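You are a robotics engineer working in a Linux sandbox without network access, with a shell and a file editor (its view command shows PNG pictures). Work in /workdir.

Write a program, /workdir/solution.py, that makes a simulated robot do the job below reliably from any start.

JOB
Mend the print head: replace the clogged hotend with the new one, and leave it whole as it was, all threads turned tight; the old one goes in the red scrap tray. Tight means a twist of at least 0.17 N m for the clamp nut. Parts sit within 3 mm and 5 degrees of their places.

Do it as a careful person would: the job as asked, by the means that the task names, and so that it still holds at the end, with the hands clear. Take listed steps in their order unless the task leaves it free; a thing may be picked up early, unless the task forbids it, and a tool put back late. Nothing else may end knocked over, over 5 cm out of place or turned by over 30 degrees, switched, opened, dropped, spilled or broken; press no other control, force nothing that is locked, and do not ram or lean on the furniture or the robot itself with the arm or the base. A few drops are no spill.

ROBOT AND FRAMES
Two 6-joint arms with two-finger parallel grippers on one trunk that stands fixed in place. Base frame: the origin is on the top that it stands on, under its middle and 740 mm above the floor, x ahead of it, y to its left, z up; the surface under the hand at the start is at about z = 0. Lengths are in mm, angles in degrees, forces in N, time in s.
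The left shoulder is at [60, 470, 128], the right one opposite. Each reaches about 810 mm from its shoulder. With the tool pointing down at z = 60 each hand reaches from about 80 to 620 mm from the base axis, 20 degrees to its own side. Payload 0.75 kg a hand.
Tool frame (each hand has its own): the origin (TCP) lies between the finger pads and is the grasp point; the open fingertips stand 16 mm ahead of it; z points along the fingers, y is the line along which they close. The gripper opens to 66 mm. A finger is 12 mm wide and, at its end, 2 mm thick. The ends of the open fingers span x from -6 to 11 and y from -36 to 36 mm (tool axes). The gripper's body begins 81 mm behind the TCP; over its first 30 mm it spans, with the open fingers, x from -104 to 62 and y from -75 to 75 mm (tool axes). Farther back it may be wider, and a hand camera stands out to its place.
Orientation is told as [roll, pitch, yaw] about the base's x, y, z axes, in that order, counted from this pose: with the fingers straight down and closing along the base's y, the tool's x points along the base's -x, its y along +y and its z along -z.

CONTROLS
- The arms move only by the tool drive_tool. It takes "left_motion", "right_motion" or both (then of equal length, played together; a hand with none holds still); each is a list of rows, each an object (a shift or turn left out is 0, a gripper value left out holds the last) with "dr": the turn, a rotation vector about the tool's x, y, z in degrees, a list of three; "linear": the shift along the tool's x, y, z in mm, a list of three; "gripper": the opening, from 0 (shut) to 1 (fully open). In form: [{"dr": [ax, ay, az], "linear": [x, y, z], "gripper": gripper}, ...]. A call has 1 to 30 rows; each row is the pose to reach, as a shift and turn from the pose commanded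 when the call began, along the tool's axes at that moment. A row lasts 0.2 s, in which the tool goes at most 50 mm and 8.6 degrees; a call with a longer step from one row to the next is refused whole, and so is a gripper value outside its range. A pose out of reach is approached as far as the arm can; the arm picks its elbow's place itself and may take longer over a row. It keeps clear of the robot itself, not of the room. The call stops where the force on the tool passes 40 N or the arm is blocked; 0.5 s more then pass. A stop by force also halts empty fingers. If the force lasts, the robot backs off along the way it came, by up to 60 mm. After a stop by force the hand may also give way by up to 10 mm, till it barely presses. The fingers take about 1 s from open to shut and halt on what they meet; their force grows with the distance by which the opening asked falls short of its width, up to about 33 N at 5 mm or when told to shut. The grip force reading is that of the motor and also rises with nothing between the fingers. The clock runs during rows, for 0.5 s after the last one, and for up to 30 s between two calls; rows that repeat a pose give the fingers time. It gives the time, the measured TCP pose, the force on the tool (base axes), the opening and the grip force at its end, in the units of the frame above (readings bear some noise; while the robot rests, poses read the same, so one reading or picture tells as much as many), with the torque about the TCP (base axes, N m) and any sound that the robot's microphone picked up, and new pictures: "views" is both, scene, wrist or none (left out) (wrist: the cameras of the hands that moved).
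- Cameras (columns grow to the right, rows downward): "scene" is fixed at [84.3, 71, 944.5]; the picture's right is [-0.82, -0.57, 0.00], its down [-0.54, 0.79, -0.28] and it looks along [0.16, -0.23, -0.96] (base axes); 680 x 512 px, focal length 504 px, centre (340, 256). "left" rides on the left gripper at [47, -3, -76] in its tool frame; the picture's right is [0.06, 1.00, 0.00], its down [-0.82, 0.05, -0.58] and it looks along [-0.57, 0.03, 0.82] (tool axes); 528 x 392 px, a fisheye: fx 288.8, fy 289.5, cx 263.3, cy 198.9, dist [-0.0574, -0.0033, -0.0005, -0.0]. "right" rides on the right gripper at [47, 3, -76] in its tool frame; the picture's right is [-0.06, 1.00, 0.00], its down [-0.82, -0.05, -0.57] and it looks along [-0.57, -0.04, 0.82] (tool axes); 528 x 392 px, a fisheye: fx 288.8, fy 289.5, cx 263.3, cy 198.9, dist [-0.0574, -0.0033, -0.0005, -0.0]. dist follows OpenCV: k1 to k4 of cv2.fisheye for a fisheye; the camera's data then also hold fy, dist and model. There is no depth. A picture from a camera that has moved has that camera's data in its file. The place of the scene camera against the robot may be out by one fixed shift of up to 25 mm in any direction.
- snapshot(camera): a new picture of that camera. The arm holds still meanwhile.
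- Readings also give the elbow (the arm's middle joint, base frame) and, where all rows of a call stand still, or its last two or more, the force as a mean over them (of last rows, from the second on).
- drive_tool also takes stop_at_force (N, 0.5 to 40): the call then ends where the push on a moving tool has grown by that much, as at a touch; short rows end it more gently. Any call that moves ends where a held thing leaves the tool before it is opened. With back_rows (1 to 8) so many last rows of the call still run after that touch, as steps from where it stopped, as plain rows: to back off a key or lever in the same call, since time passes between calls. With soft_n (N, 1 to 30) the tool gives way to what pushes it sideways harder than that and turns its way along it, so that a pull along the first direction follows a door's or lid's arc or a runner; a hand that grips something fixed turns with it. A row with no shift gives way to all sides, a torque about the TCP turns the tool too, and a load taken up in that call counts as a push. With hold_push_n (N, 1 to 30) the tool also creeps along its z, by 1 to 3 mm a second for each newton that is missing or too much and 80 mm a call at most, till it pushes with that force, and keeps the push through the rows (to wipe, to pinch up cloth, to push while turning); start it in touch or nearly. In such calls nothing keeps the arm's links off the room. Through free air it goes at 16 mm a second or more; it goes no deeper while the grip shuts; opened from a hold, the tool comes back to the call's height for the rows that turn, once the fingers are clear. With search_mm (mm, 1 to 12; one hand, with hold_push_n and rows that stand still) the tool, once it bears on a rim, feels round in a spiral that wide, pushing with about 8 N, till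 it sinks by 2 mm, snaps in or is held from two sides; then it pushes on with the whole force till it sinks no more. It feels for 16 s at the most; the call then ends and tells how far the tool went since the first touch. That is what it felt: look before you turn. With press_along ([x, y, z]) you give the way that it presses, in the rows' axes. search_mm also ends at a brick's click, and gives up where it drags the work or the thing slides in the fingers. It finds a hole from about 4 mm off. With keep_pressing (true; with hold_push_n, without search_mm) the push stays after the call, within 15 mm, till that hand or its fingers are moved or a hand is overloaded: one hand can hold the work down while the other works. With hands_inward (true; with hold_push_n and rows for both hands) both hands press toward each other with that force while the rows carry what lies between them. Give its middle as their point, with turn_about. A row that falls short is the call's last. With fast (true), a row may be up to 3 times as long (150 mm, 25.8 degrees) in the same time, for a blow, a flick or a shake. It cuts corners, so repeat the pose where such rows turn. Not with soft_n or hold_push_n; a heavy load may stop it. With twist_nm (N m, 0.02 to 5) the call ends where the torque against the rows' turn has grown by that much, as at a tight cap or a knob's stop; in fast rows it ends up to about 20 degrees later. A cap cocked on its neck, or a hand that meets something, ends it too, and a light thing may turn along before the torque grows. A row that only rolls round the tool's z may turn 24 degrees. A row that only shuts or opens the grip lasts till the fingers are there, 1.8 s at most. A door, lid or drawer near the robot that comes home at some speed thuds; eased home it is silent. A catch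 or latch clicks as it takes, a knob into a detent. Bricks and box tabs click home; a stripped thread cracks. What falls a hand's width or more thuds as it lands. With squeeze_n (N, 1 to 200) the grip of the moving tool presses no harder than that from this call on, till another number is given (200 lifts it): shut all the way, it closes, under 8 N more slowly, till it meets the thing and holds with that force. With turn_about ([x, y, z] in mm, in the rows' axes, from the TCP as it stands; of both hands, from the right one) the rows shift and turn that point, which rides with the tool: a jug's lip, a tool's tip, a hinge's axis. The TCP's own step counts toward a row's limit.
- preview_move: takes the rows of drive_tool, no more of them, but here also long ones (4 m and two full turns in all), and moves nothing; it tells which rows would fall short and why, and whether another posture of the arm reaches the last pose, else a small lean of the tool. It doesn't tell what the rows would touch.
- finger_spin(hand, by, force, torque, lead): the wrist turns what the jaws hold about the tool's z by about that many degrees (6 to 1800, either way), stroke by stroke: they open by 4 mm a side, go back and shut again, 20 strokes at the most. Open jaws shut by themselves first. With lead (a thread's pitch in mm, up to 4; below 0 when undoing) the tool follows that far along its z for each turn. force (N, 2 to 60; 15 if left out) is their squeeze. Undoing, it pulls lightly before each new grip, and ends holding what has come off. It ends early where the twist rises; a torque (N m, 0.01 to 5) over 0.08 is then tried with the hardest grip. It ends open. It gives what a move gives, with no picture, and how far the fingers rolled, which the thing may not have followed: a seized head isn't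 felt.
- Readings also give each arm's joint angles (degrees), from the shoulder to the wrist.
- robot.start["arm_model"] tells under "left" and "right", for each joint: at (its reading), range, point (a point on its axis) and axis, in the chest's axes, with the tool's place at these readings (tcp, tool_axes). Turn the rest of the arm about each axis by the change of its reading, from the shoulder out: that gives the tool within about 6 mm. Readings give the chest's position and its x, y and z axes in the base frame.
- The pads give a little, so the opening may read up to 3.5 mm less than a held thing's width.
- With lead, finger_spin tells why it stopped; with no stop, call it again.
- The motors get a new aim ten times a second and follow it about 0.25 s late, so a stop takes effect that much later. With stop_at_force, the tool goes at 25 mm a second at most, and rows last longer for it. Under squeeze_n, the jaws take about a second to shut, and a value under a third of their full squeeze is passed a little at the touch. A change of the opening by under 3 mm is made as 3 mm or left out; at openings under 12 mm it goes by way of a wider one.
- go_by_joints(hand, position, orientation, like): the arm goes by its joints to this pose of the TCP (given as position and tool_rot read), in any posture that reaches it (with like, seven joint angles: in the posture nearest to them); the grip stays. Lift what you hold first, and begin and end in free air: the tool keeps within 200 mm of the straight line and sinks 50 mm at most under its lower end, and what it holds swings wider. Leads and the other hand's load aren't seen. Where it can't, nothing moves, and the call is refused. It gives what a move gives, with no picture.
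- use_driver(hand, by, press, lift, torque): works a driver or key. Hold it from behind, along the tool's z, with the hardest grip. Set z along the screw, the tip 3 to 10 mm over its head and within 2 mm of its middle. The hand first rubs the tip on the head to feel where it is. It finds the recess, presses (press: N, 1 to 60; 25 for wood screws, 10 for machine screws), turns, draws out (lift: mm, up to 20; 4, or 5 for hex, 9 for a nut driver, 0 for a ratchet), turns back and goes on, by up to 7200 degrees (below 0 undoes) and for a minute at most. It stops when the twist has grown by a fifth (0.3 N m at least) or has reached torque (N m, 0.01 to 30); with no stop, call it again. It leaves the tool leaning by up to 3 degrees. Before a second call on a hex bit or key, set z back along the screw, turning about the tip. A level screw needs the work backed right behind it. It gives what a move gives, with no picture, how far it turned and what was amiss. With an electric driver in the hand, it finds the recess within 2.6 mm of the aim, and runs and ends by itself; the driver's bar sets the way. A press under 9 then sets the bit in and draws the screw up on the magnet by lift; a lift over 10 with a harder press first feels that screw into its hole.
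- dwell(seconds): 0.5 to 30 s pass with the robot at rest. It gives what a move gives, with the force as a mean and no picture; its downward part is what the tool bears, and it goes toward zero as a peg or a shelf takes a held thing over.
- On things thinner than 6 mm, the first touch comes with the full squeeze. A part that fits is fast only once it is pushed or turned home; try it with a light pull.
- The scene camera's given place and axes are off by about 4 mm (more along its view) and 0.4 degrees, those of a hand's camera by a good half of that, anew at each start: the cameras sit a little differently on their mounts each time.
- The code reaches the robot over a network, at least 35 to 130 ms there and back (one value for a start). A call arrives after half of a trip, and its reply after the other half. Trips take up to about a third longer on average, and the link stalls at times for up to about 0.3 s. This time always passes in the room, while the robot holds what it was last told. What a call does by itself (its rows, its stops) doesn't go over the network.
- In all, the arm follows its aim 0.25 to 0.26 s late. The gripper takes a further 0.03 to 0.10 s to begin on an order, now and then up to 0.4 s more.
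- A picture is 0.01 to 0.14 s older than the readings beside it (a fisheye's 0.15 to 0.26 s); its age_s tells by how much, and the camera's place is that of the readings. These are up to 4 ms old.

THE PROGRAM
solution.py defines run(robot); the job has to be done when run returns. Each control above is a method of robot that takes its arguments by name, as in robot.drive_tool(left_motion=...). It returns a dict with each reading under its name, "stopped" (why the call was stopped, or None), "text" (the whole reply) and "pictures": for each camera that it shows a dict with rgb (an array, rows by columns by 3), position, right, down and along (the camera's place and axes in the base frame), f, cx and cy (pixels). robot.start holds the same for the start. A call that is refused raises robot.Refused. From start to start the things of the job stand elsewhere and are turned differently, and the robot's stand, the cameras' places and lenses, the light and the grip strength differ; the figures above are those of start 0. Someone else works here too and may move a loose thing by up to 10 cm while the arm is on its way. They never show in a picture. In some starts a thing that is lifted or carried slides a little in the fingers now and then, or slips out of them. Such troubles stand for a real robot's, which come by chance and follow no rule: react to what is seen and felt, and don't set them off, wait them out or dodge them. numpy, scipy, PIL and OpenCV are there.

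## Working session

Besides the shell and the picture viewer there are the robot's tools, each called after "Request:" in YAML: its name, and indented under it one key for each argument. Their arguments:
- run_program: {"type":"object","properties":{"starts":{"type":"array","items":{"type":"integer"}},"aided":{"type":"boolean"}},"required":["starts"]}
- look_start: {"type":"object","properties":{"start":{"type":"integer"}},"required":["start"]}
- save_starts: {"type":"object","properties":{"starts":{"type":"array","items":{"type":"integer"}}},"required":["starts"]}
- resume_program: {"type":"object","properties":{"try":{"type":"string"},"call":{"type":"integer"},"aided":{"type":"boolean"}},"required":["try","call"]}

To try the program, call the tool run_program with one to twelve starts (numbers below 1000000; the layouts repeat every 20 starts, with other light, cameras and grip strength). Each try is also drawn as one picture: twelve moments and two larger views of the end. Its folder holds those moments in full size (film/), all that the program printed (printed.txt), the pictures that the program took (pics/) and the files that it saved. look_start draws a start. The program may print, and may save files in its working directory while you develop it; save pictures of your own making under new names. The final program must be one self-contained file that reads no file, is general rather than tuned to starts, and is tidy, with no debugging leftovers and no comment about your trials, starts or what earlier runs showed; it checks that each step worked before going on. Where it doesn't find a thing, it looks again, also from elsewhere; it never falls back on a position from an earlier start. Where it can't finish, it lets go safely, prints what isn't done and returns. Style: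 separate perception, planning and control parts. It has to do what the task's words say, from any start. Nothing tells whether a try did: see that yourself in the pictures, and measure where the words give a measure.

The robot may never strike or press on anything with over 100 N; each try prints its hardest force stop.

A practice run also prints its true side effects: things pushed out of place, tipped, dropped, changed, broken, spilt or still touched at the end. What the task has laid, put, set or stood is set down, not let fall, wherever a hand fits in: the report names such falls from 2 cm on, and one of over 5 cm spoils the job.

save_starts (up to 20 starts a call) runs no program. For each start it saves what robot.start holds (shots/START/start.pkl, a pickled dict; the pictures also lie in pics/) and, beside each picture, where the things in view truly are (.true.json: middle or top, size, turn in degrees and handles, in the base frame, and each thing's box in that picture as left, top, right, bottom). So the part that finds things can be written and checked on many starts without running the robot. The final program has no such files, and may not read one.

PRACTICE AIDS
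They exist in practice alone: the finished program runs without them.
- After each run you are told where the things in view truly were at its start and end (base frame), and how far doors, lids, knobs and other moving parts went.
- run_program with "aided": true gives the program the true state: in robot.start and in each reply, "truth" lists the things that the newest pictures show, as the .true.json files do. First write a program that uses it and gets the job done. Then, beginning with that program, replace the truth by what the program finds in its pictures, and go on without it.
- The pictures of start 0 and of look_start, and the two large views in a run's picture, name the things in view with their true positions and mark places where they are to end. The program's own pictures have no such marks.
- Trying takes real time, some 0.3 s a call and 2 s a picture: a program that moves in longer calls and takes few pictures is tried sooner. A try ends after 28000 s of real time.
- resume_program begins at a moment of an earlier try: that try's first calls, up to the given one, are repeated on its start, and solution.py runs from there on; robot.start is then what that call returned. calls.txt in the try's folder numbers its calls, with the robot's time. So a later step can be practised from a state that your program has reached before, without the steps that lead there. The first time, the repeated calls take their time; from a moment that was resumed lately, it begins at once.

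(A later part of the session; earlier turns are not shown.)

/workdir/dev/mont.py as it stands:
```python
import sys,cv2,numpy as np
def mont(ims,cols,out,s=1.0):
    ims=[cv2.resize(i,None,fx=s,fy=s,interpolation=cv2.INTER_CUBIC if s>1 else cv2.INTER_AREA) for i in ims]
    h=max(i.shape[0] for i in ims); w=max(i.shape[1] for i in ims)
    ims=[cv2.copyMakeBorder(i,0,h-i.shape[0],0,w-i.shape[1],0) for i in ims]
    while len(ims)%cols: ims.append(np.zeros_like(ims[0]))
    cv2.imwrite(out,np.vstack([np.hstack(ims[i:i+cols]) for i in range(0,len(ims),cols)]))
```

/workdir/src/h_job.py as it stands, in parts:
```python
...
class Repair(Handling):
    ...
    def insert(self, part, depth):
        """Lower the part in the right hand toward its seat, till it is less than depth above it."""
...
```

View /workdir/view/end_close.png

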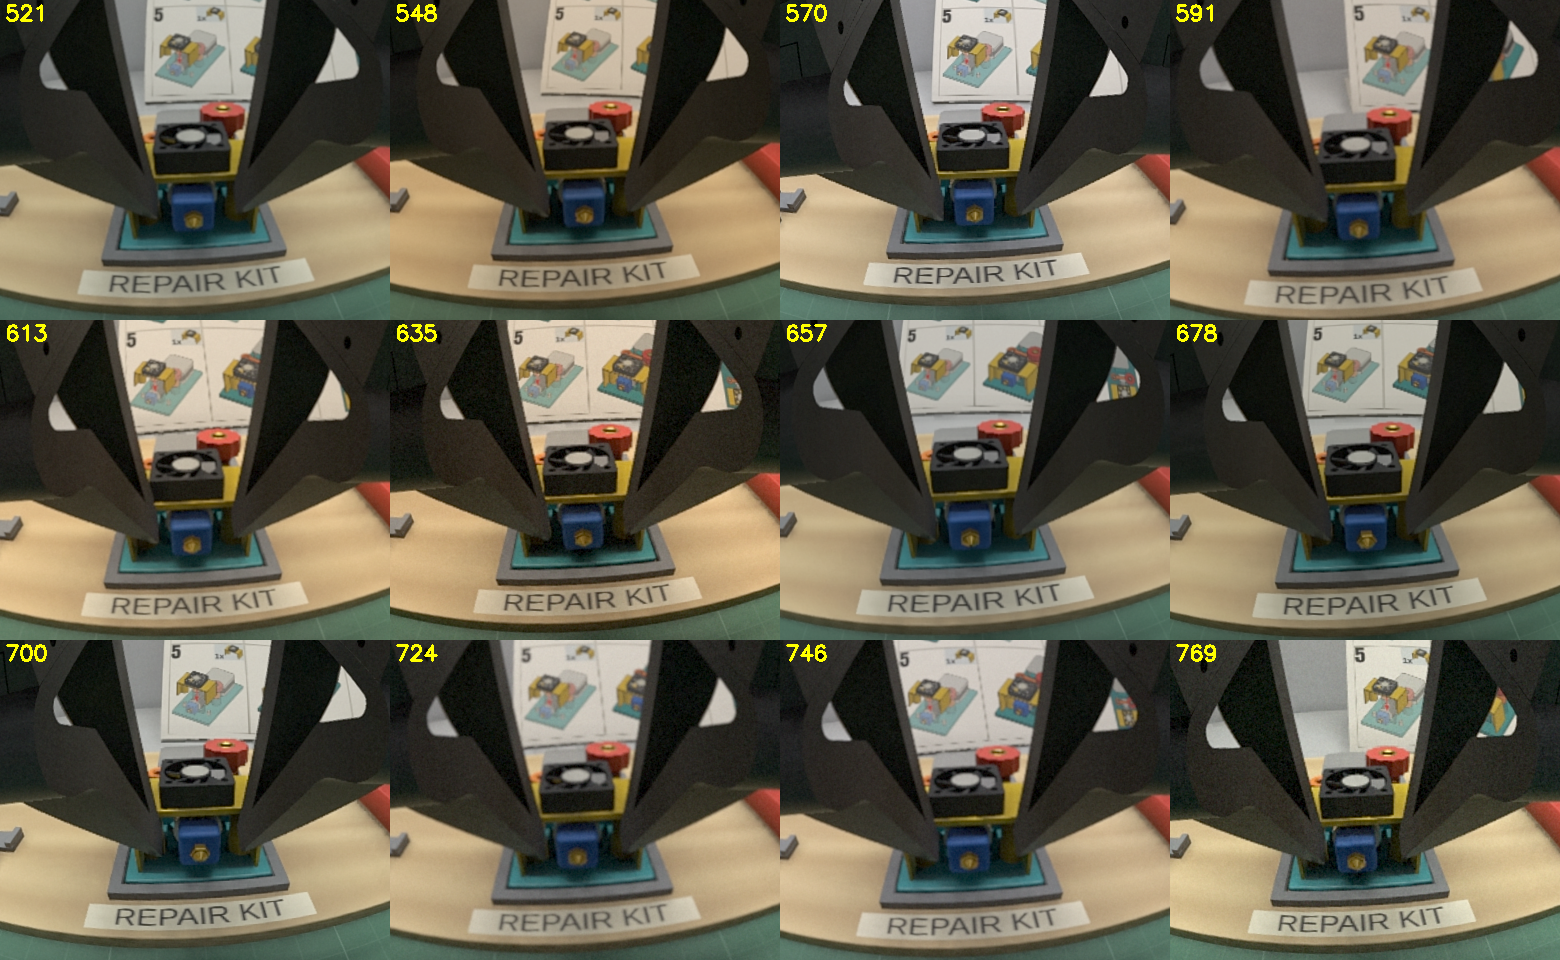

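View /workdir/view/end_scene.png

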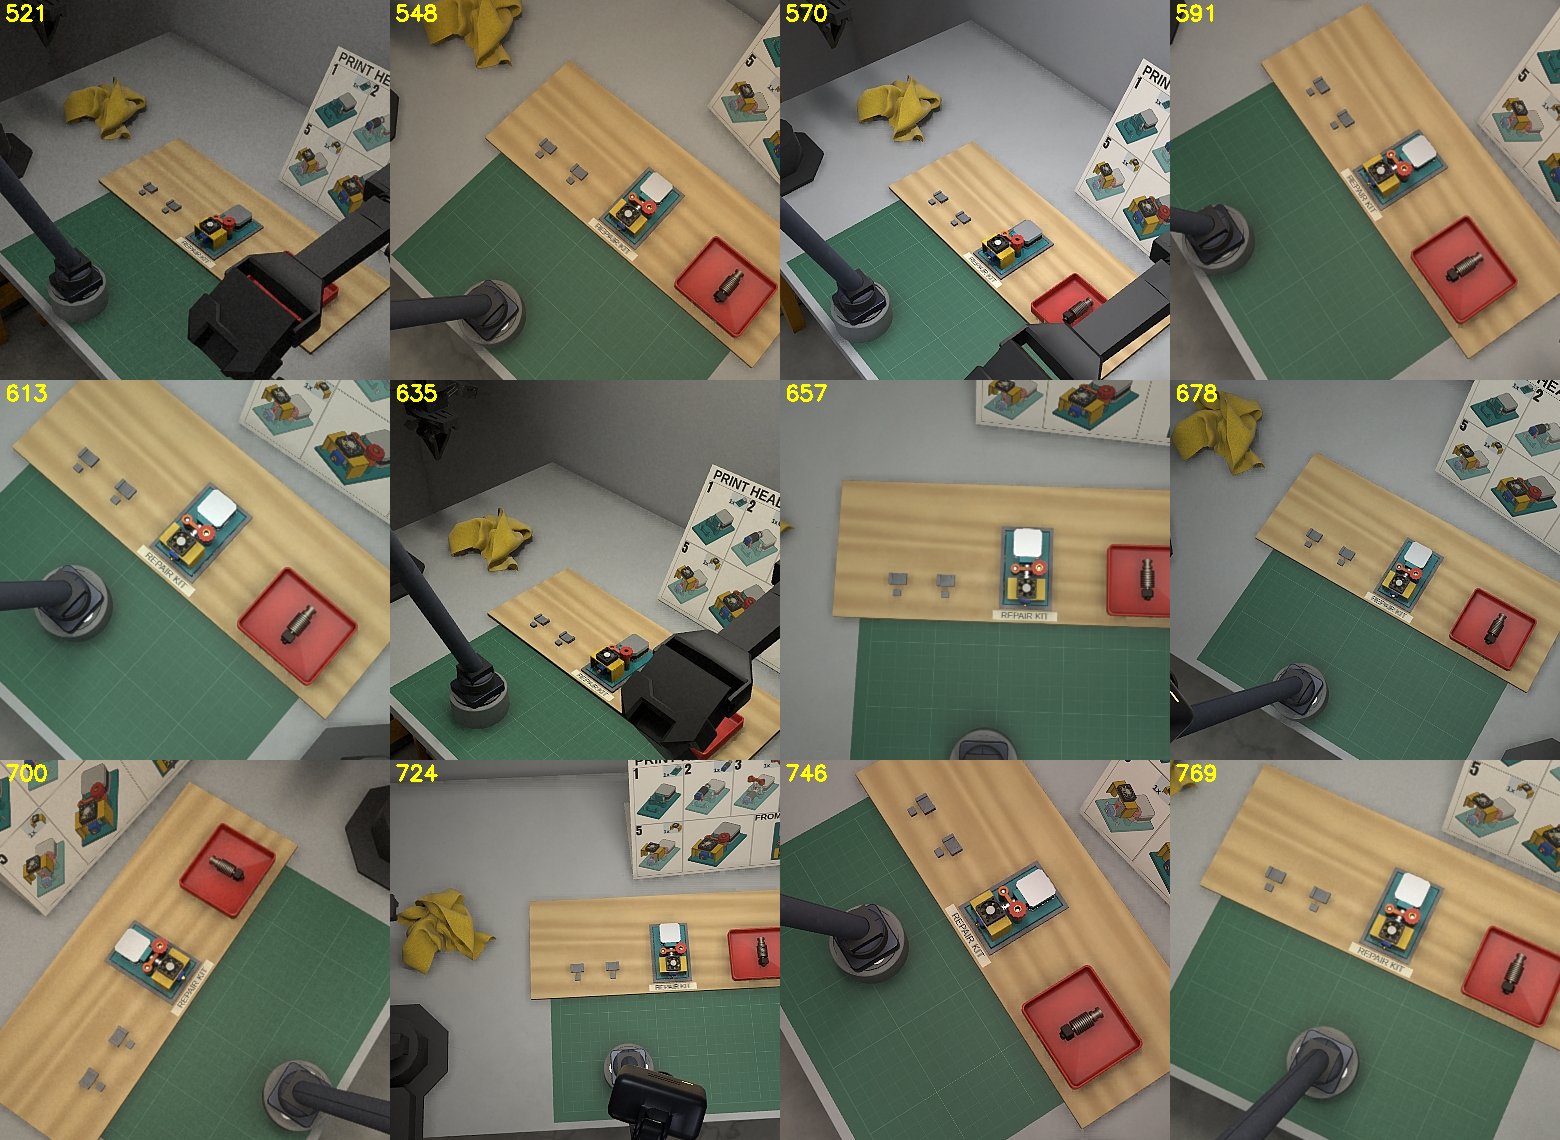

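```bash
cd /workdir && python3 - <<'EOF'
import glob,cv2,sys,os,numpy as np
sys.path.insert(0,'dev')
from mont import mont
for n in (678,769):
    P=sorted(glob.glob(f'runs/039_start{n}/pics/*.png')); S=[i for i,p in enumerate(P) if 'scene' in p]; print(n,[os.path.basename(P[i]) for i in S])
    i=S[-2]; A=[]
    for p in P[i-5:i+4]:
        im=cv2.imread(p); im=im[60:452,80:608].copy() if 'scene' in p else im[::-1,::-1].copy(); im=(255*(im/255.)**.7).astype(np.uint8); cv2.putText(im,os.path.basename(p),(5,20),0,.7,(0,255,255),2); A.append(im)
    mont(A,3,f'view/set{n}.png',.85)
EOF
```

```text
678 ['000_scene.png', '006_scene.png', '330_scene.png', '750_scene.png']
769 ['000_scene.png', '006_scene.png', '741_scene.png', '776_scene.png']
```

View /workdir/view/set678.png

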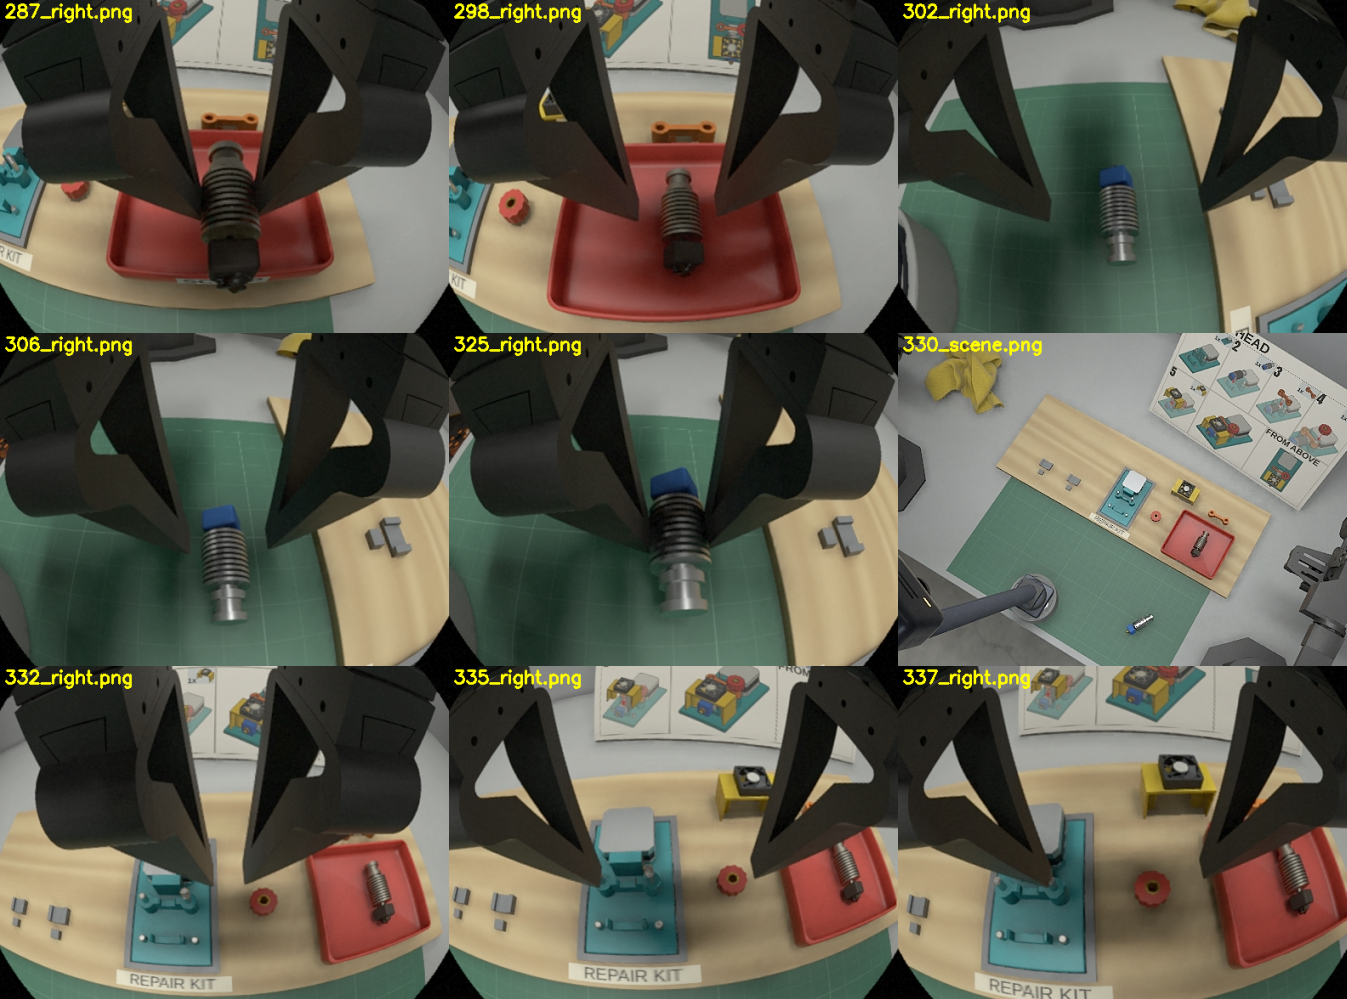

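View /workdir/view/set769.png

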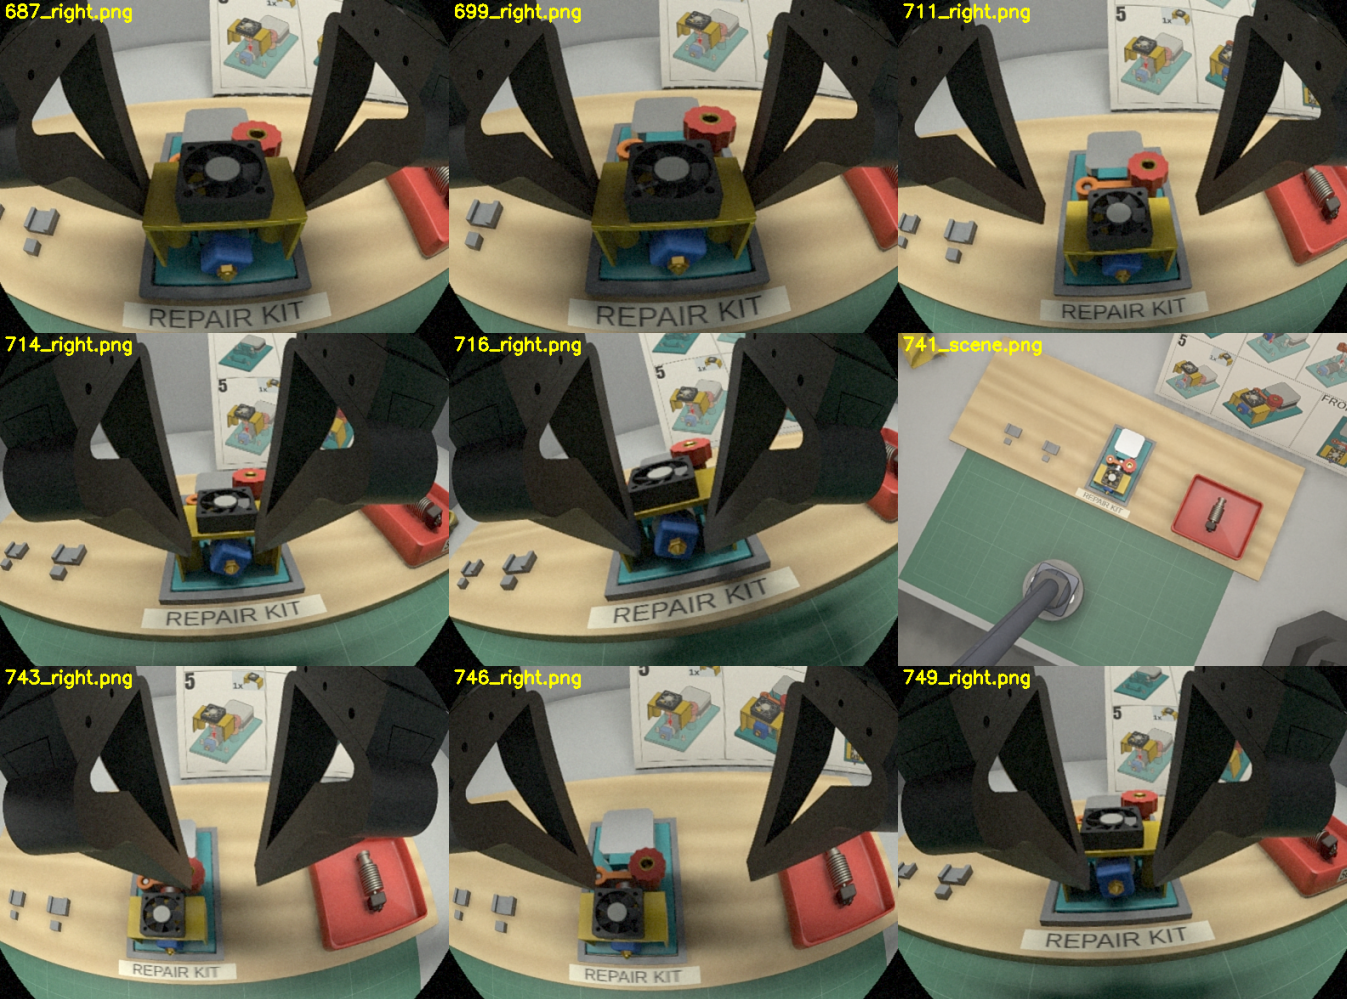

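Request:
run_program:
  starts: [782,803,825,847,872,894,916,939,1009,2018,3000,4011]

```text
start 782: the program ran to its end; ended at 790 s after 621 calls; force stops 0; side effects: none; picture: runs/040_start782/film.png
truly, at the start (base frame, mm): new hotend middle [266.0, 31.0, 20.0], turned 84.0 degrees; hotend clamp middle [290.0, -55.0, 38.0], turned -90.0 degrees; clamp nut middle [290.0, -73.0, 52.0], turned -90.0 degrees; fan shroud middle [259.0, -55.0, 37.0], turned -90.0 degrees; clogged hotend middle [265.0, -55.0, 31.0], turned -90.0 degrees; red scrap tray top [280.0, -245.0, 13.0], turned -90.0 degrees; red scrap tray middle [280.0, -245.0, 20.0], turned -90.0 degrees; print head carriage middle [297.0, -55.0, 30.0], turned -90.0 degrees; repair kit board middle [320.0, -55.0, 8.0], turned -90.0 degrees; print head leaflet middle [594.0, -223.0, 133.0], turned -83.0 degrees
truly, at the end (base frame, mm): new hotend middle [266.0, -54.0, 31.0], turned 88.0 degrees; hotend clamp middle [290.0, -55.0, 38.0], turned -91.0 degrees; clamp nut middle [290.0, -72.0, 52.0], turned 50.0 degrees; fan shroud middle [259.0, -54.0, 37.0], turned -90.0 degrees; clogged hotend middle [280.0, -241.0, 24.0], turned -90.0 degrees; red scrap tray top [280.0, -244.0, 13.0], turned -90.0 degrees; yellow towel middle [375.0, 439.0, 25.0], its own corners [[405.0, 539.0, 8.0], [305.0, 458.0, 1.0], [349.0, 318.0, 3.0], [424.0, 486.0, 15.0]], 20% lying open; red scrap tray middle [280.0, -244.0, 20.0], turned -90.0 degrees; print head leaflet middle [594.0, -223.0, 133.0], turned -83.0 degrees
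The print head is mended.

start 803: the program ran to its end; ended at 825 s after 666 calls; force stops 0; side effects: none; picture: runs/040_start803/film.png
truly, at the start (base frame, mm): new hotend middle [147.0, -16.0, 14.0], turned 95.0 degrees; hotend clamp middle [240.0, -105.0, 38.0], turned -90.0 degrees; clamp nut middle [240.0, -123.0, 52.0], turned -90.0 degrees; fan shroud middle [209.0, -105.0, 37.0], turned -90.0 degrees; clogged hotend middle [215.0, -105.0, 31.0], turned -90.0 degrees; red scrap tray top [230.0, -295.0, 13.0], turned -90.0 degrees; yellow towel middle [325.0, 389.0, 25.0], its own corners [[355.0, 489.0, 8.0], [255.0, 408.0, 1.0], [299.0, 268.0, 3.0], [374.0, 436.0, 15.0]], 20% lying open; red scrap tray middle [230.0, -295.0, 20.0], turned -90.0 degrees; print head leaflet middle [551.0, -250.0, 133.0], turned -90.0 degrees
truly, at the end (base frame, mm): new hotend middle [216.0, -104.0, 31.0], turned -91.0 degrees; hotend clamp middle [241.0, -105.0, 38.0], turned -91.0 degrees; clamp nut middle [241.0, -123.0, 52.0], turned 46.0 degrees; fan shroud middle [210.0, -105.0, 37.0], turned -90.0 degrees; clogged hotend middle [231.0, -297.0, 24.0], turned -90.0 degrees; red scrap tray top [230.0, -294.0, 13.0], turned -90.0 degrees; yellow towel middle [325.0, 389.0, 25.0], its own corners [[355.0, 489.0, 8.0], [255.0, 408.0, 1.0], [299.0, 268.0, 3.0], [374.0, 436.0, 15.0]], 20% lying open; red scrap tray middle [230.0, -294.0, 20.0], turned -90.0 degrees; print head leaflet middle [551.0, -250.0, 133.0], turned -90.0 degrees; print head carriage middle [248.0, -105.0, 30.0], turned -90.0 degrees; repair kit board middle [270.0, -104.0, 8.0], turned -90.0 degrees
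The print head is mended.

start 825: the program ran to its end; ended at 714 s after 560 calls; force stops 0; side effects: none; picture: runs/040_start825/film.png
truly, at the start (base frame, mm): new hotend middle [195.0, 39.0, 20.0], turned -135.0 degrees; hotend clamp middle [240.0, -55.0, 38.0], turned -90.0 degrees; clamp nut middle [240.0, -73.0, 52.0], turned -90.0 degrees; fan shroud middle [209.0, -55.0, 37.0], turned -90.0 degrees; clogged hotend middle [215.0, -55.0, 31.0], turned -90.0 degrees; red scrap tray top [230.0, -245.0, 13.0], turned -90.0 degrees; print head carriage middle [247.0, -55.0, 30.0], turned -90.0 degrees; repair kit board middle [270.0, -55.0, 8.0], turned -90.0 degrees; red scrap tray middle [230.0, -245.0, 20.0], turned -90.0 degrees; print head leaflet middle [517.0, -216.0, 133.0], turned -85.0 degrees; yellow towel middle [325.0, 439.0, 25.0], its own corners [[355.0, 539.0, 8.0], [255.0, 458.0, 1.0], [299.0, 318.0, 3.0], [374.0, 486.0, 15.0]], 20% lying open
truly, at the end (base frame, mm): new hotend middle [215.0, -54.0, 31.0], turned -87.0 degrees; hotend clamp middle [240.0, -55.0, 38.0], turned -90.0 degrees; clamp nut middle [240.0, -72.0, 52.0], turned 38.0 degrees; fan shroud middle [209.0, -54.0, 37.0], turned -90.0 degrees; clogged hotend middle [232.0, -241.0, 24.0], turned -90.0 degrees; red scrap tray top [230.0, -244.0, 13.0], turned -90.0 degrees; yellow towel middle [325.0, 439.0, 25.0], its own corners [[355.0, 539.0, 8.0], [255.0, 458.0, 1.0], [299.0, 318.0, 3.0], [374.0, 486.0, 15.0]], 20% lying open; red scrap tray middle [230.0, -244.0, 20.0], turned -90.0 degrees; print head leaflet middle [517.0, -216.0, 133.0], turned -85.0 degrees
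The print head is mended.

start 847: the program ran to its end; ended at 750 s after 599 calls; force stops 0; side effects: none; picture: runs/040_start847/film.png
truly, at the start (base frame, mm): new hotend middle [224.0, -18.0, 20.0], turned -56.0 degrees; hotend clamp middle [240.0, -105.0, 38.0], turned -90.0 degrees; clamp nut middle [240.0, -123.0, 52.0], turned -90.0 degrees; fan shroud middle [209.0, -105.0, 37.0], turned -90.0 degrees; clogged hotend middle [215.0, -105.0, 31.0], turned -90.0 degrees; red scrap tray top [230.0, -295.0, 13.0], turned -90.0 degrees; yellow towel middle [325.0, 389.0, 25.0], its own corners [[355.0, 489.0, 8.0], [255.0, 408.0, 1.0], [299.0, 268.0, 3.0], [374.0, 436.0, 15.0]], 20% lying open; red scrap tray middle [230.0, -295.0, 20.0], turned -90.0 degrees; print head leaflet middle [544.0, -219.0, 133.0], turned -87.0 degrees; print head carriage middle [247.0, -105.0, 30.0], turned -90.0 degrees; repair kit board middle [270.0, -105.0, 8.0], turned -90.0 degrees
truly, at the end (base frame, mm): new hotend middle [214.0, -105.0, 31.0], turned -90.0 degrees; hotend clamp middle [239.0, -106.0, 38.0], turned -90.0 degrees; clamp nut middle [239.0, -124.0, 52.0], turned 38.0 degrees; fan shroud middle [208.0, -105.0, 37.0], turned -90.0 degrees; clogged hotend middle [229.0, -293.0, 24.0], turned -90.0 degrees; red scrap tray top [229.0, -295.0, 13.0], turned -90.0 degrees; yellow towel middle [325.0, 389.0, 25.0], its own corners [[355.0, 489.0, 8.0], [255.0, 408.0, 1.0], [299.0, 268.0, 3.0], [374.0, 436.0, 15.0]], 20% lying open; red scrap tray middle [229.0, -295.0, 20.0], turned -90.0 degrees; print head leaflet middle [544.0, -219.0, 133.0], turned -87.0 degrees; print head carriage middle [247.0, -106.0, 30.0], turned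 -90.0 degrees; repair kit board middle [269.0, -106.0, 8.0], turned -90.0 degrees
The print head is mended.

start 872: the program ran to its end; ended at 832 s after 639 calls; force stops 0; side effects: none; picture: runs/040_start872/film.png
truly, at the start (base frame, mm): new hotend middle [198.0, 102.0, 11.0], turned -1.0 degrees; hotend clamp middle [290.0, -55.0, 38.0], turned -90.0 degrees; clamp nut middle [290.0, -73.0, 52.0], turned -90.0 degrees; fan shroud middle [259.0, -55.0, 37.0], turned -90.0 degrees; clogged hotend middle [265.0, -55.0, 31.0], turned -90.0 degrees; red scrap tray top [280.0, -245.0, 13.0], turned -90.0 degrees; print head carriage middle [297.0, -55.0, 30.0], turned -90.0 degrees; repair kit board middle [320.0, -55.0, 8.0], turned -90.0 degrees; red scrap tray middle [280.0, -245.0, 20.0], turned -90.0 degrees; print head leaflet middle [550.0, -257.0, 133.0], turned -90.0 degrees; yellow towel middle [375.0, 439.0, 25.0], its own corners [[405.0, 539.0, 8.0], [305.0, 458.0, 1.0], [349.0, 318.0, 3.0], [424.0, 486.0, 15.0]], 20% lying open
truly, at the end (base frame, mm): new hotend middle [265.0, -57.0, 31.0], turned -92.0 degrees; hotend clamp middle [290.0, -56.0, 38.0], turned -90.0 degrees; clamp nut middle [290.0, -74.0, 52.0], turned 45.0 degrees; fan shroud middle [259.0, -56.0, 37.0], turned -90.0 degrees; clogged hotend middle [282.0, -248.0, 24.0], turned -90.0 degrees; red scrap tray top [280.0, -246.0, 13.0], turned -90.0 degrees; yellow towel middle [375.0, 439.0, 25.0], its own corners [[405.0, 539.0, 8.0], [305.0, 458.0, 1.0], [349.0, 318.0, 3.0], [424.0, 486.0, 15.0]], 20% lying open; red scrap tray middle [280.0, -246.0, 20.0], turned -90.0 degrees; print head leaflet middle [550.0, -257.0, 133.0], turned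 -90.0 degrees
The print head is mended.

start 894: the program ran to its end; ended at 952 s after 664 calls; force stops 0; side effects: none; picture: runs/040_start894/film.png
truly, at the start (base frame, mm): new hotend middle [217.0, 94.0, 24.0], turned -85.0 degrees; hotend clamp middle [240.0, -105.0, 38.0], turned -90.0 degrees; clamp nut middle [240.0, -123.0, 52.0], turned -90.0 degrees; fan shroud middle [209.0, -105.0, 37.0], turned -90.0 degrees; clogged hotend middle [215.0, -105.0, 31.0], turned -90.0 degrees; red scrap tray top [230.0, -295.0, 13.0], turned -90.0 degrees; yellow towel middle [325.0, 389.0, 25.0], its own corners [[355.0, 489.0, 8.0], [255.0, 408.0, 1.0], [299.0, 268.0, 3.0], [374.0, 436.0, 15.0]], 20% lying open; red scrap tray middle [230.0, -295.0, 20.0], turned -90.0 degrees; print head leaflet middle [546.0, -222.0, 133.0], turned -86.0 degrees; print head carriage middle [247.0, -105.0, 30.0], turned -90.0 degrees; repair kit board middle [270.0, -105.0, 8.0], turned -90.0 degrees
truly, at the end (base frame, mm): new hotend middle [214.0, -106.0, 31.0], turned -92.0 degrees; hotend clamp middle [239.0, -106.0, 38.0], turned -89.0 degrees; clamp nut middle [239.0, -124.0, 52.0], turned 25.0 degrees; fan shroud middle [208.0, -106.0, 37.0], turned -90.0 degrees; clogged hotend middle [231.0, -293.0, 24.0], turned -89.0 degrees; red scrap tray top [229.0, -295.0, 13.0], turned -90.0 degrees; yellow towel middle [325.0, 389.0, 25.0], its own corners [[355.0, 489.0, 8.0], [255.0, 408.0, 1.0], [299.0, 268.0, 3.0], [374.0, 436.0, 15.0]], 20% lying open; red scrap tray middle [229.0, -295.0, 20.0], turned -90.0 degrees; print head leaflet middle [546.0, -222.0, 133.0], turned -86.0 degrees; print head carriage middle [247.0, -106.0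, 30.0], turned -90.0 degrees; repair kit board middle [269.0, -105.0, 8.0], turned -90.0 degrees
Setback: the fingers missed the new hotend.
Setback: the fingers missed the new hotend.
The print head is mended.

start 916: the program ran to its end; ended at 805 s after 633 calls; force stops 0; side effects: none; picture: runs/040_start916/film.png
truly, at the start (base frame, mm): new hotend middle [137.0, 99.0, 20.0], turned 155.0 degrees; hotend clamp middle [190.0, -55.0, 38.0], turned -90.0 degrees; clamp nut middle [190.0, -73.0, 52.0], turned -90.0 degrees; fan shroud middle [159.0, -55.0, 37.0], turned -90.0 degrees; clogged hotend middle [165.0, -55.0, 31.0], turned -90.0 degrees; red scrap tray top [180.0, -245.0, 13.0], turned -90.0 degrees; print head carriage middle [197.0, -55.0, 30.0], turned -90.0 degrees; repair kit board middle [220.0, -55.0, 8.0], turned -90.0 degrees; print head leaflet middle [455.0, -247.0, 133.0], turned -87.0 degrees; red scrap tray middle [180.0, -245.0, 20.0], turned -90.0 degrees
truly, at the end (base frame, mm): new hotend middle [165.0, -56.0, 31.0], turned -90.0 degrees; hotend clamp middle [190.0, -57.0, 38.0], turned -90.0 degrees; clamp nut middle [190.0, -74.0, 52.0], turned 29.0 degrees; fan shroud middle [159.0, -56.0, 37.0], turned -90.0 degrees; clogged hotend middle [180.0, -244.0, 24.0], turned -89.0 degrees; red scrap tray top [180.0, -245.0, 13.0], turned -90.0 degrees; yellow towel middle [275.0, 439.0, 25.0], its own corners [[305.0, 539.0, 8.0], [205.0, 458.0, 1.0], [249.0, 318.0, 3.0], [324.0, 486.0, 15.0]], 20% lying open; red scrap tray middle [180.0, -245.0, 20.0], turned -90.0 degrees; print head leaflet middle [455.0, -247.0, 133.0], turned -87.0 degrees
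The print head is mended.

start 939: the program ran to its end; ended at 936 s after 718 calls; force stops 0; side effects: none; picture: runs/040_start939/film.png
truly, at the start (base frame, mm): new hotend middle [85.0, 30.0, 11.0], turned 6.0 degrees; hotend clamp middle [240.0, -105.0, 38.0], turned -90.0 degrees; clamp nut middle [240.0, -123.0, 52.0], turned -90.0 degrees; fan shroud middle [209.0, -105.0, 37.0], turned -90.0 degrees; clogged hotend middle [215.0, -105.0, 31.0], turned -90.0 degrees; red scrap tray top [230.0, -295.0, 13.0], turned -90.0 degrees; yellow towel middle [325.0, 389.0, 25.0], its own corners [[355.0, 489.0, 8.0], [255.0, 408.0, 1.0], [299.0, 268.0, 3.0], [374.0, 436.0, 15.0]], 20% lying open; red scrap tray middle [230.0, -295.0, 20.0], turned -90.0 degrees; print head leaflet middle [549.0, -210.0, 133.0], turned -85.0 degrees; print head carriage middle [247.0, -105.0, 30.0], turned -90.0 degrees; repair kit board middle [270.0, -105.0, 8.0], turned -90.0 degrees
truly, at the end (base frame, mm): new hotend middle [213.0, -107.0, 31.0], turned -91.0 degrees; hotend clamp middle [238.0, -107.0, 38.0], turned -90.0 degrees; clamp nut middle [238.0, -124.0, 52.0], turned 46.0 degrees; fan shroud middle [207.0, -107.0, 37.0], turned -90.0 degrees; clogged hotend middle [228.0, -292.0, 24.0], turned -90.0 degrees; red scrap tray top [229.0, -296.0, 13.0], turned -90.0 degrees; yellow towel middle [325.0, 389.0, 25.0], its own corners [[355.0, 489.0, 8.0], [255.0, 408.0, 1.0], [299.0, 268.0, 3.0], [374.0, 436.0, 15.0]], 20% lying open; red scrap tray middle [229.0, -296.0, 20.0], turned -90.0 degrees; print head leaflet middle [549.0, -210.0, 133.0], turned -85.0 degrees; print head carriage middle [246.0, -106.0, 30.0], turned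 -90.0 degrees; repair kit board middle [268.0, -106.0, 8.0], turned -90.0 degrees
Setback: the right hand met something.
Setback: the right hand met something.
Setback: the right hand met something.
The print head is mended.

start 1009: the program ran to its end; ended at 872 s after 692 calls; force stops 0; side effects: none; picture: runs/040_start1009/film.png
truly, at the start (base frame, mm): new hotend middle [189.0, 210.0, 20.0], turned -33.0 degrees; hotend clamp middle [240.0, -5.0, 38.0], turned -90.0 degrees; clamp nut middle [240.0, -23.0, 52.0], turned -90.0 degrees; fan shroud middle [209.0, -5.0, 37.0], turned -90.0 degrees; clogged hotend middle [215.0, -5.0, 31.0], turned -90.0 degrees; red scrap tray top [230.0, -195.0, 13.0], turned -90.0 degrees; print head leaflet middle [493.0, -216.0, 133.0], turned -90.0 degrees; red scrap tray middle [230.0, -195.0, 20.0], turned -90.0 degrees; print head carriage middle [247.0, -5.0, 30.0], turned -90.0 degrees; repair kit board middle [270.0, -5.0, 8.0], turned -90.0 degrees; yellow towel middle [325.0, 489.0, 25.0], its own corners [[355.0, 589.0, 8.0], [255.0, 508.0, 1.0], [299.0, 368.0, 3.0], [374.0, 536.0, 15.0]], 20% lying open
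truly, at the end (base frame, mm): new hotend middle [213.0, -9.0, 31.0], turned -90.0 degrees; hotend clamp middle [238.0, -9.0, 38.0], turned -89.0 degrees; clamp nut middle [238.0, -27.0, 52.0], turned 50.0 degrees; fan shroud middle [207.0, -9.0, 37.0], turned -90.0 degrees; clogged hotend middle [229.0, -194.0, 24.0], turned -90.0 degrees; red scrap tray top [229.0, -198.0, 13.0], turned -90.0 degrees; red scrap tray middle [229.0, -198.0, 20.0], turned -90.0 degrees; print head leaflet middle [493.0, -216.0, 133.0], turned -90.0 degrees
The print head is mended.

start 2018: the program ran to its end; ended at 835 s after 632 calls; force stops 0; side effects: none; picture: runs/040_start2018/film.png
truly, at the start (base frame, mm): new hotend middle [156.0, 67.0, 11.0], turned 1.0 degrees; hotend clamp middle [290.0, -55.0, 38.0], turned -90.0 degrees; clamp nut middle [290.0, -73.0, 52.0], turned -90.0 degrees; fan shroud middle [259.0, -55.0, 37.0], turned -90.0 degrees; clogged hotend middle [265.0, -55.0, 31.0], turned -90.0 degrees; red scrap tray top [280.0, -245.0, 13.0], turned -90.0 degrees; print head carriage middle [297.0, -55.0, 30.0], turned -90.0 degrees; repair kit board middle [320.0, -55.0, 8.0], turned -90.0 degrees; red scrap tray middle [280.0, -245.0, 20.0], turned -90.0 degrees; print head leaflet middle [590.0, -204.0, 133.0], turned -97.0 degrees
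truly, at the end (base frame, mm): new hotend middle [262.0, -58.0, 31.0], turned 90.0 degrees; hotend clamp middle [287.0, -58.0, 38.0], turned -90.0 degrees; clamp nut middle [287.0, -76.0, 52.0], turned 47.0 degrees; fan shroud middle [256.0, -58.0, 37.0], turned -90.0 degrees; clogged hotend middle [279.0, -250.0, 24.0], turned -90.0 degrees; red scrap tray top [278.0, -248.0, 13.0], turned -90.0 degrees; yellow towel middle [375.0, 439.0, 25.0], its own corners [[405.0, 539.0, 8.0], [305.0, 458.0, 1.0], [349.0, 318.0, 3.0], [424.0, 486.0, 15.0]], 20% lying open; red scrap tray middle [278.0, -248.0, 20.0], turned -90.0 degrees; print head leaflet middle [590.0, -204.0, 133.0], turned -97.0 degrees
The print head is mended.

start 3000: the program ran to its end; ended at 896 s after 721 calls; force stops 0; side effects: none; picture: runs/040_start3000/film.png
truly, at the start (base frame, mm): new hotend middle [177.0, 72.0, 11.0], turned -19.0 degrees; hotend clamp middle [290.0, -55.0, 38.0], turned -90.0 degrees; clamp nut middle [290.0, -73.0, 52.0], turned -90.0 degrees; fan shroud middle [259.0, -55.0, 37.0], turned -90.0 degrees; clogged hotend middle [265.0, -55.0, 31.0], turned -90.0 degrees; red scrap tray top [280.0, -245.0, 13.0], turned -90.0 degrees; print head carriage middle [297.0, -55.0, 30.0], turned -90.0 degrees; repair kit board middle [320.0, -55.0, 8.0], turned -90.0 degrees; red scrap tray middle [280.0, -245.0, 20.0], turned -90.0 degrees; print head leaflet middle [564.0, -241.0, 133.0], turned -95.0 degrees
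truly, at the end (base frame, mm): new hotend middle [263.0, -57.0, 31.0], turned -21.0 degrees; hotend clamp middle [288.0, -57.0, 38.0], turned -89.0 degrees; clamp nut middle [288.0, -75.0, 52.0], turned 22.0 degrees; fan shroud middle [257.0, -57.0, 37.0], turned -90.0 degrees; clogged hotend middle [279.0, -243.0, 24.0], turned -90.0 degrees; red scrap tray top [279.0, -246.0, 13.0], turned -90.0 degrees; yellow towel middle [375.0, 439.0, 25.0], its own corners [[405.0, 539.0, 8.0], [305.0, 458.0, 1.0], [349.0, 318.0, 3.0], [424.0, 486.0, 15.0]], 20% lying open; red scrap tray middle [279.0, -246.0, 20.0], turned -90.0 degrees; print head leaflet middle [564.0, -241.0, 133.0], turned -95.0 degrees
The print head is mended.

start 4011: the program ran to its end; ended at 812 s after 658 calls; force stops 0; side effects: none; picture: runs/040_start4011/film.png
truly, at the start (base frame, mm): new hotend middle [192.0, 22.0, 13.0], turned 45.0 degrees; hotend clamp middle [290.0, -55.0, 38.0], turned -90.0 degrees; clamp nut middle [290.0, -73.0, 52.0], turned -90.0 degrees; fan shroud middle [259.0, -55.0, 37.0], turned -90.0 degrees; clogged hotend middle [265.0, -55.0, 31.0], turned -90.0 degrees; red scrap tray top [280.0, -245.0, 13.0], turned -90.0 degrees; print head carriage middle [297.0, -55.0, 30.0], turned -90.0 degrees; repair kit board middle [320.0, -55.0, 8.0], turned -90.0 degrees; red scrap tray middle [280.0, -245.0, 20.0], turned -90.0 degrees; print head leaflet middle [557.0, -259.0, 133.0], turned -87.0 degrees; yellow towel middle [375.0, 439.0, 25.0], its own corners [[405.0, 539.0, 8.0], [305.0, 458.0, 1.0], [349.0, 318.0, 3.0], [424.0, 486.0, 15.0]], 20% lying open
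truly, at the end (base frame, mm): new hotend middle [262.0, -56.0, 31.0], turned -91.0 degrees; hotend clamp middle [288.0, -56.0, 38.0], turned -90.0 degrees; clamp nut middle [288.0, -74.0, 52.0], turned 46.0 degrees; fan shroud middle [257.0, -56.0, 37.0], turned -90.0 degrees; clogged hotend middle [281.0, -248.0, 24.0], turned -90.0 degrees; red scrap tray top [279.0, -245.0, 13.0], turned -90.0 degrees; red scrap tray middle [279.0, -245.0, 20.0], turned -90.0 degrees; print head leaflet middle [557.0, -259.0, 133.0], turned -87.0 degrees
The print head is mended.
```

```bash
cd /workdir && cat > dev/ends.py <<'EOF'
import glob,cv2,sys,os,numpy as np
sys.path.insert(0,'dev')
from mont import mont
run=sys.argv[1]; A=[]
for d in sorted(glob.glob(f'runs/{run}_*')):
    r=sorted(glob.glob(d+'/pics/*_right.png'))[-1]
    im=cv2.imread(r)[::-1,::-1].copy(); im=cv2.resize((255*(im/255.)**.7).astype(np.uint8)[130:320,160:370],None,fx=1.7,fy=1.7,interpolation=cv2.INTER_CUBIC); cv2.putText(im,d.split('start')[1],(5,20),0,.7,(0,255,255),2); A.append(im)
mont(A,4,'view/end_close.png')
A=[]
for n in sys.argv[2:]:
    P=sorted(glob.glob(f'runs/{run}_start{n}/pics/*.png')); S=[i for i,p in enumerate(P) if 'scene' in p]; print(n,[os.path.basename(P[i]) for i in S])
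    for i in S[2:-1]:
        for p in P[i-2:i+1]:
            im=cv2.imread(p); im=im[60:452,80:608].copy() if 'scene' in p else im[::-1,::-1].copy(); im=(255*(im/255.)**.7).astype(np.uint8); cv2.putText(im,n+' '+os.path.basename(p),(5,20),0,.7,(0,255,255),2); A.append(im)
if A: mont(A,3,'view/setbacks.png',.8)
EOF
python3 dev/ends.py 040 894 939
```

```text
894 ['000_scene.png', '005_scene.png', '334_scene.png', '357_scene.png', '715_scene.png']
939 ['000_scene.png', '005_scene.png', '339_scene.png', '357_scene.png', '376_scene.png', '771_scene.png']
```

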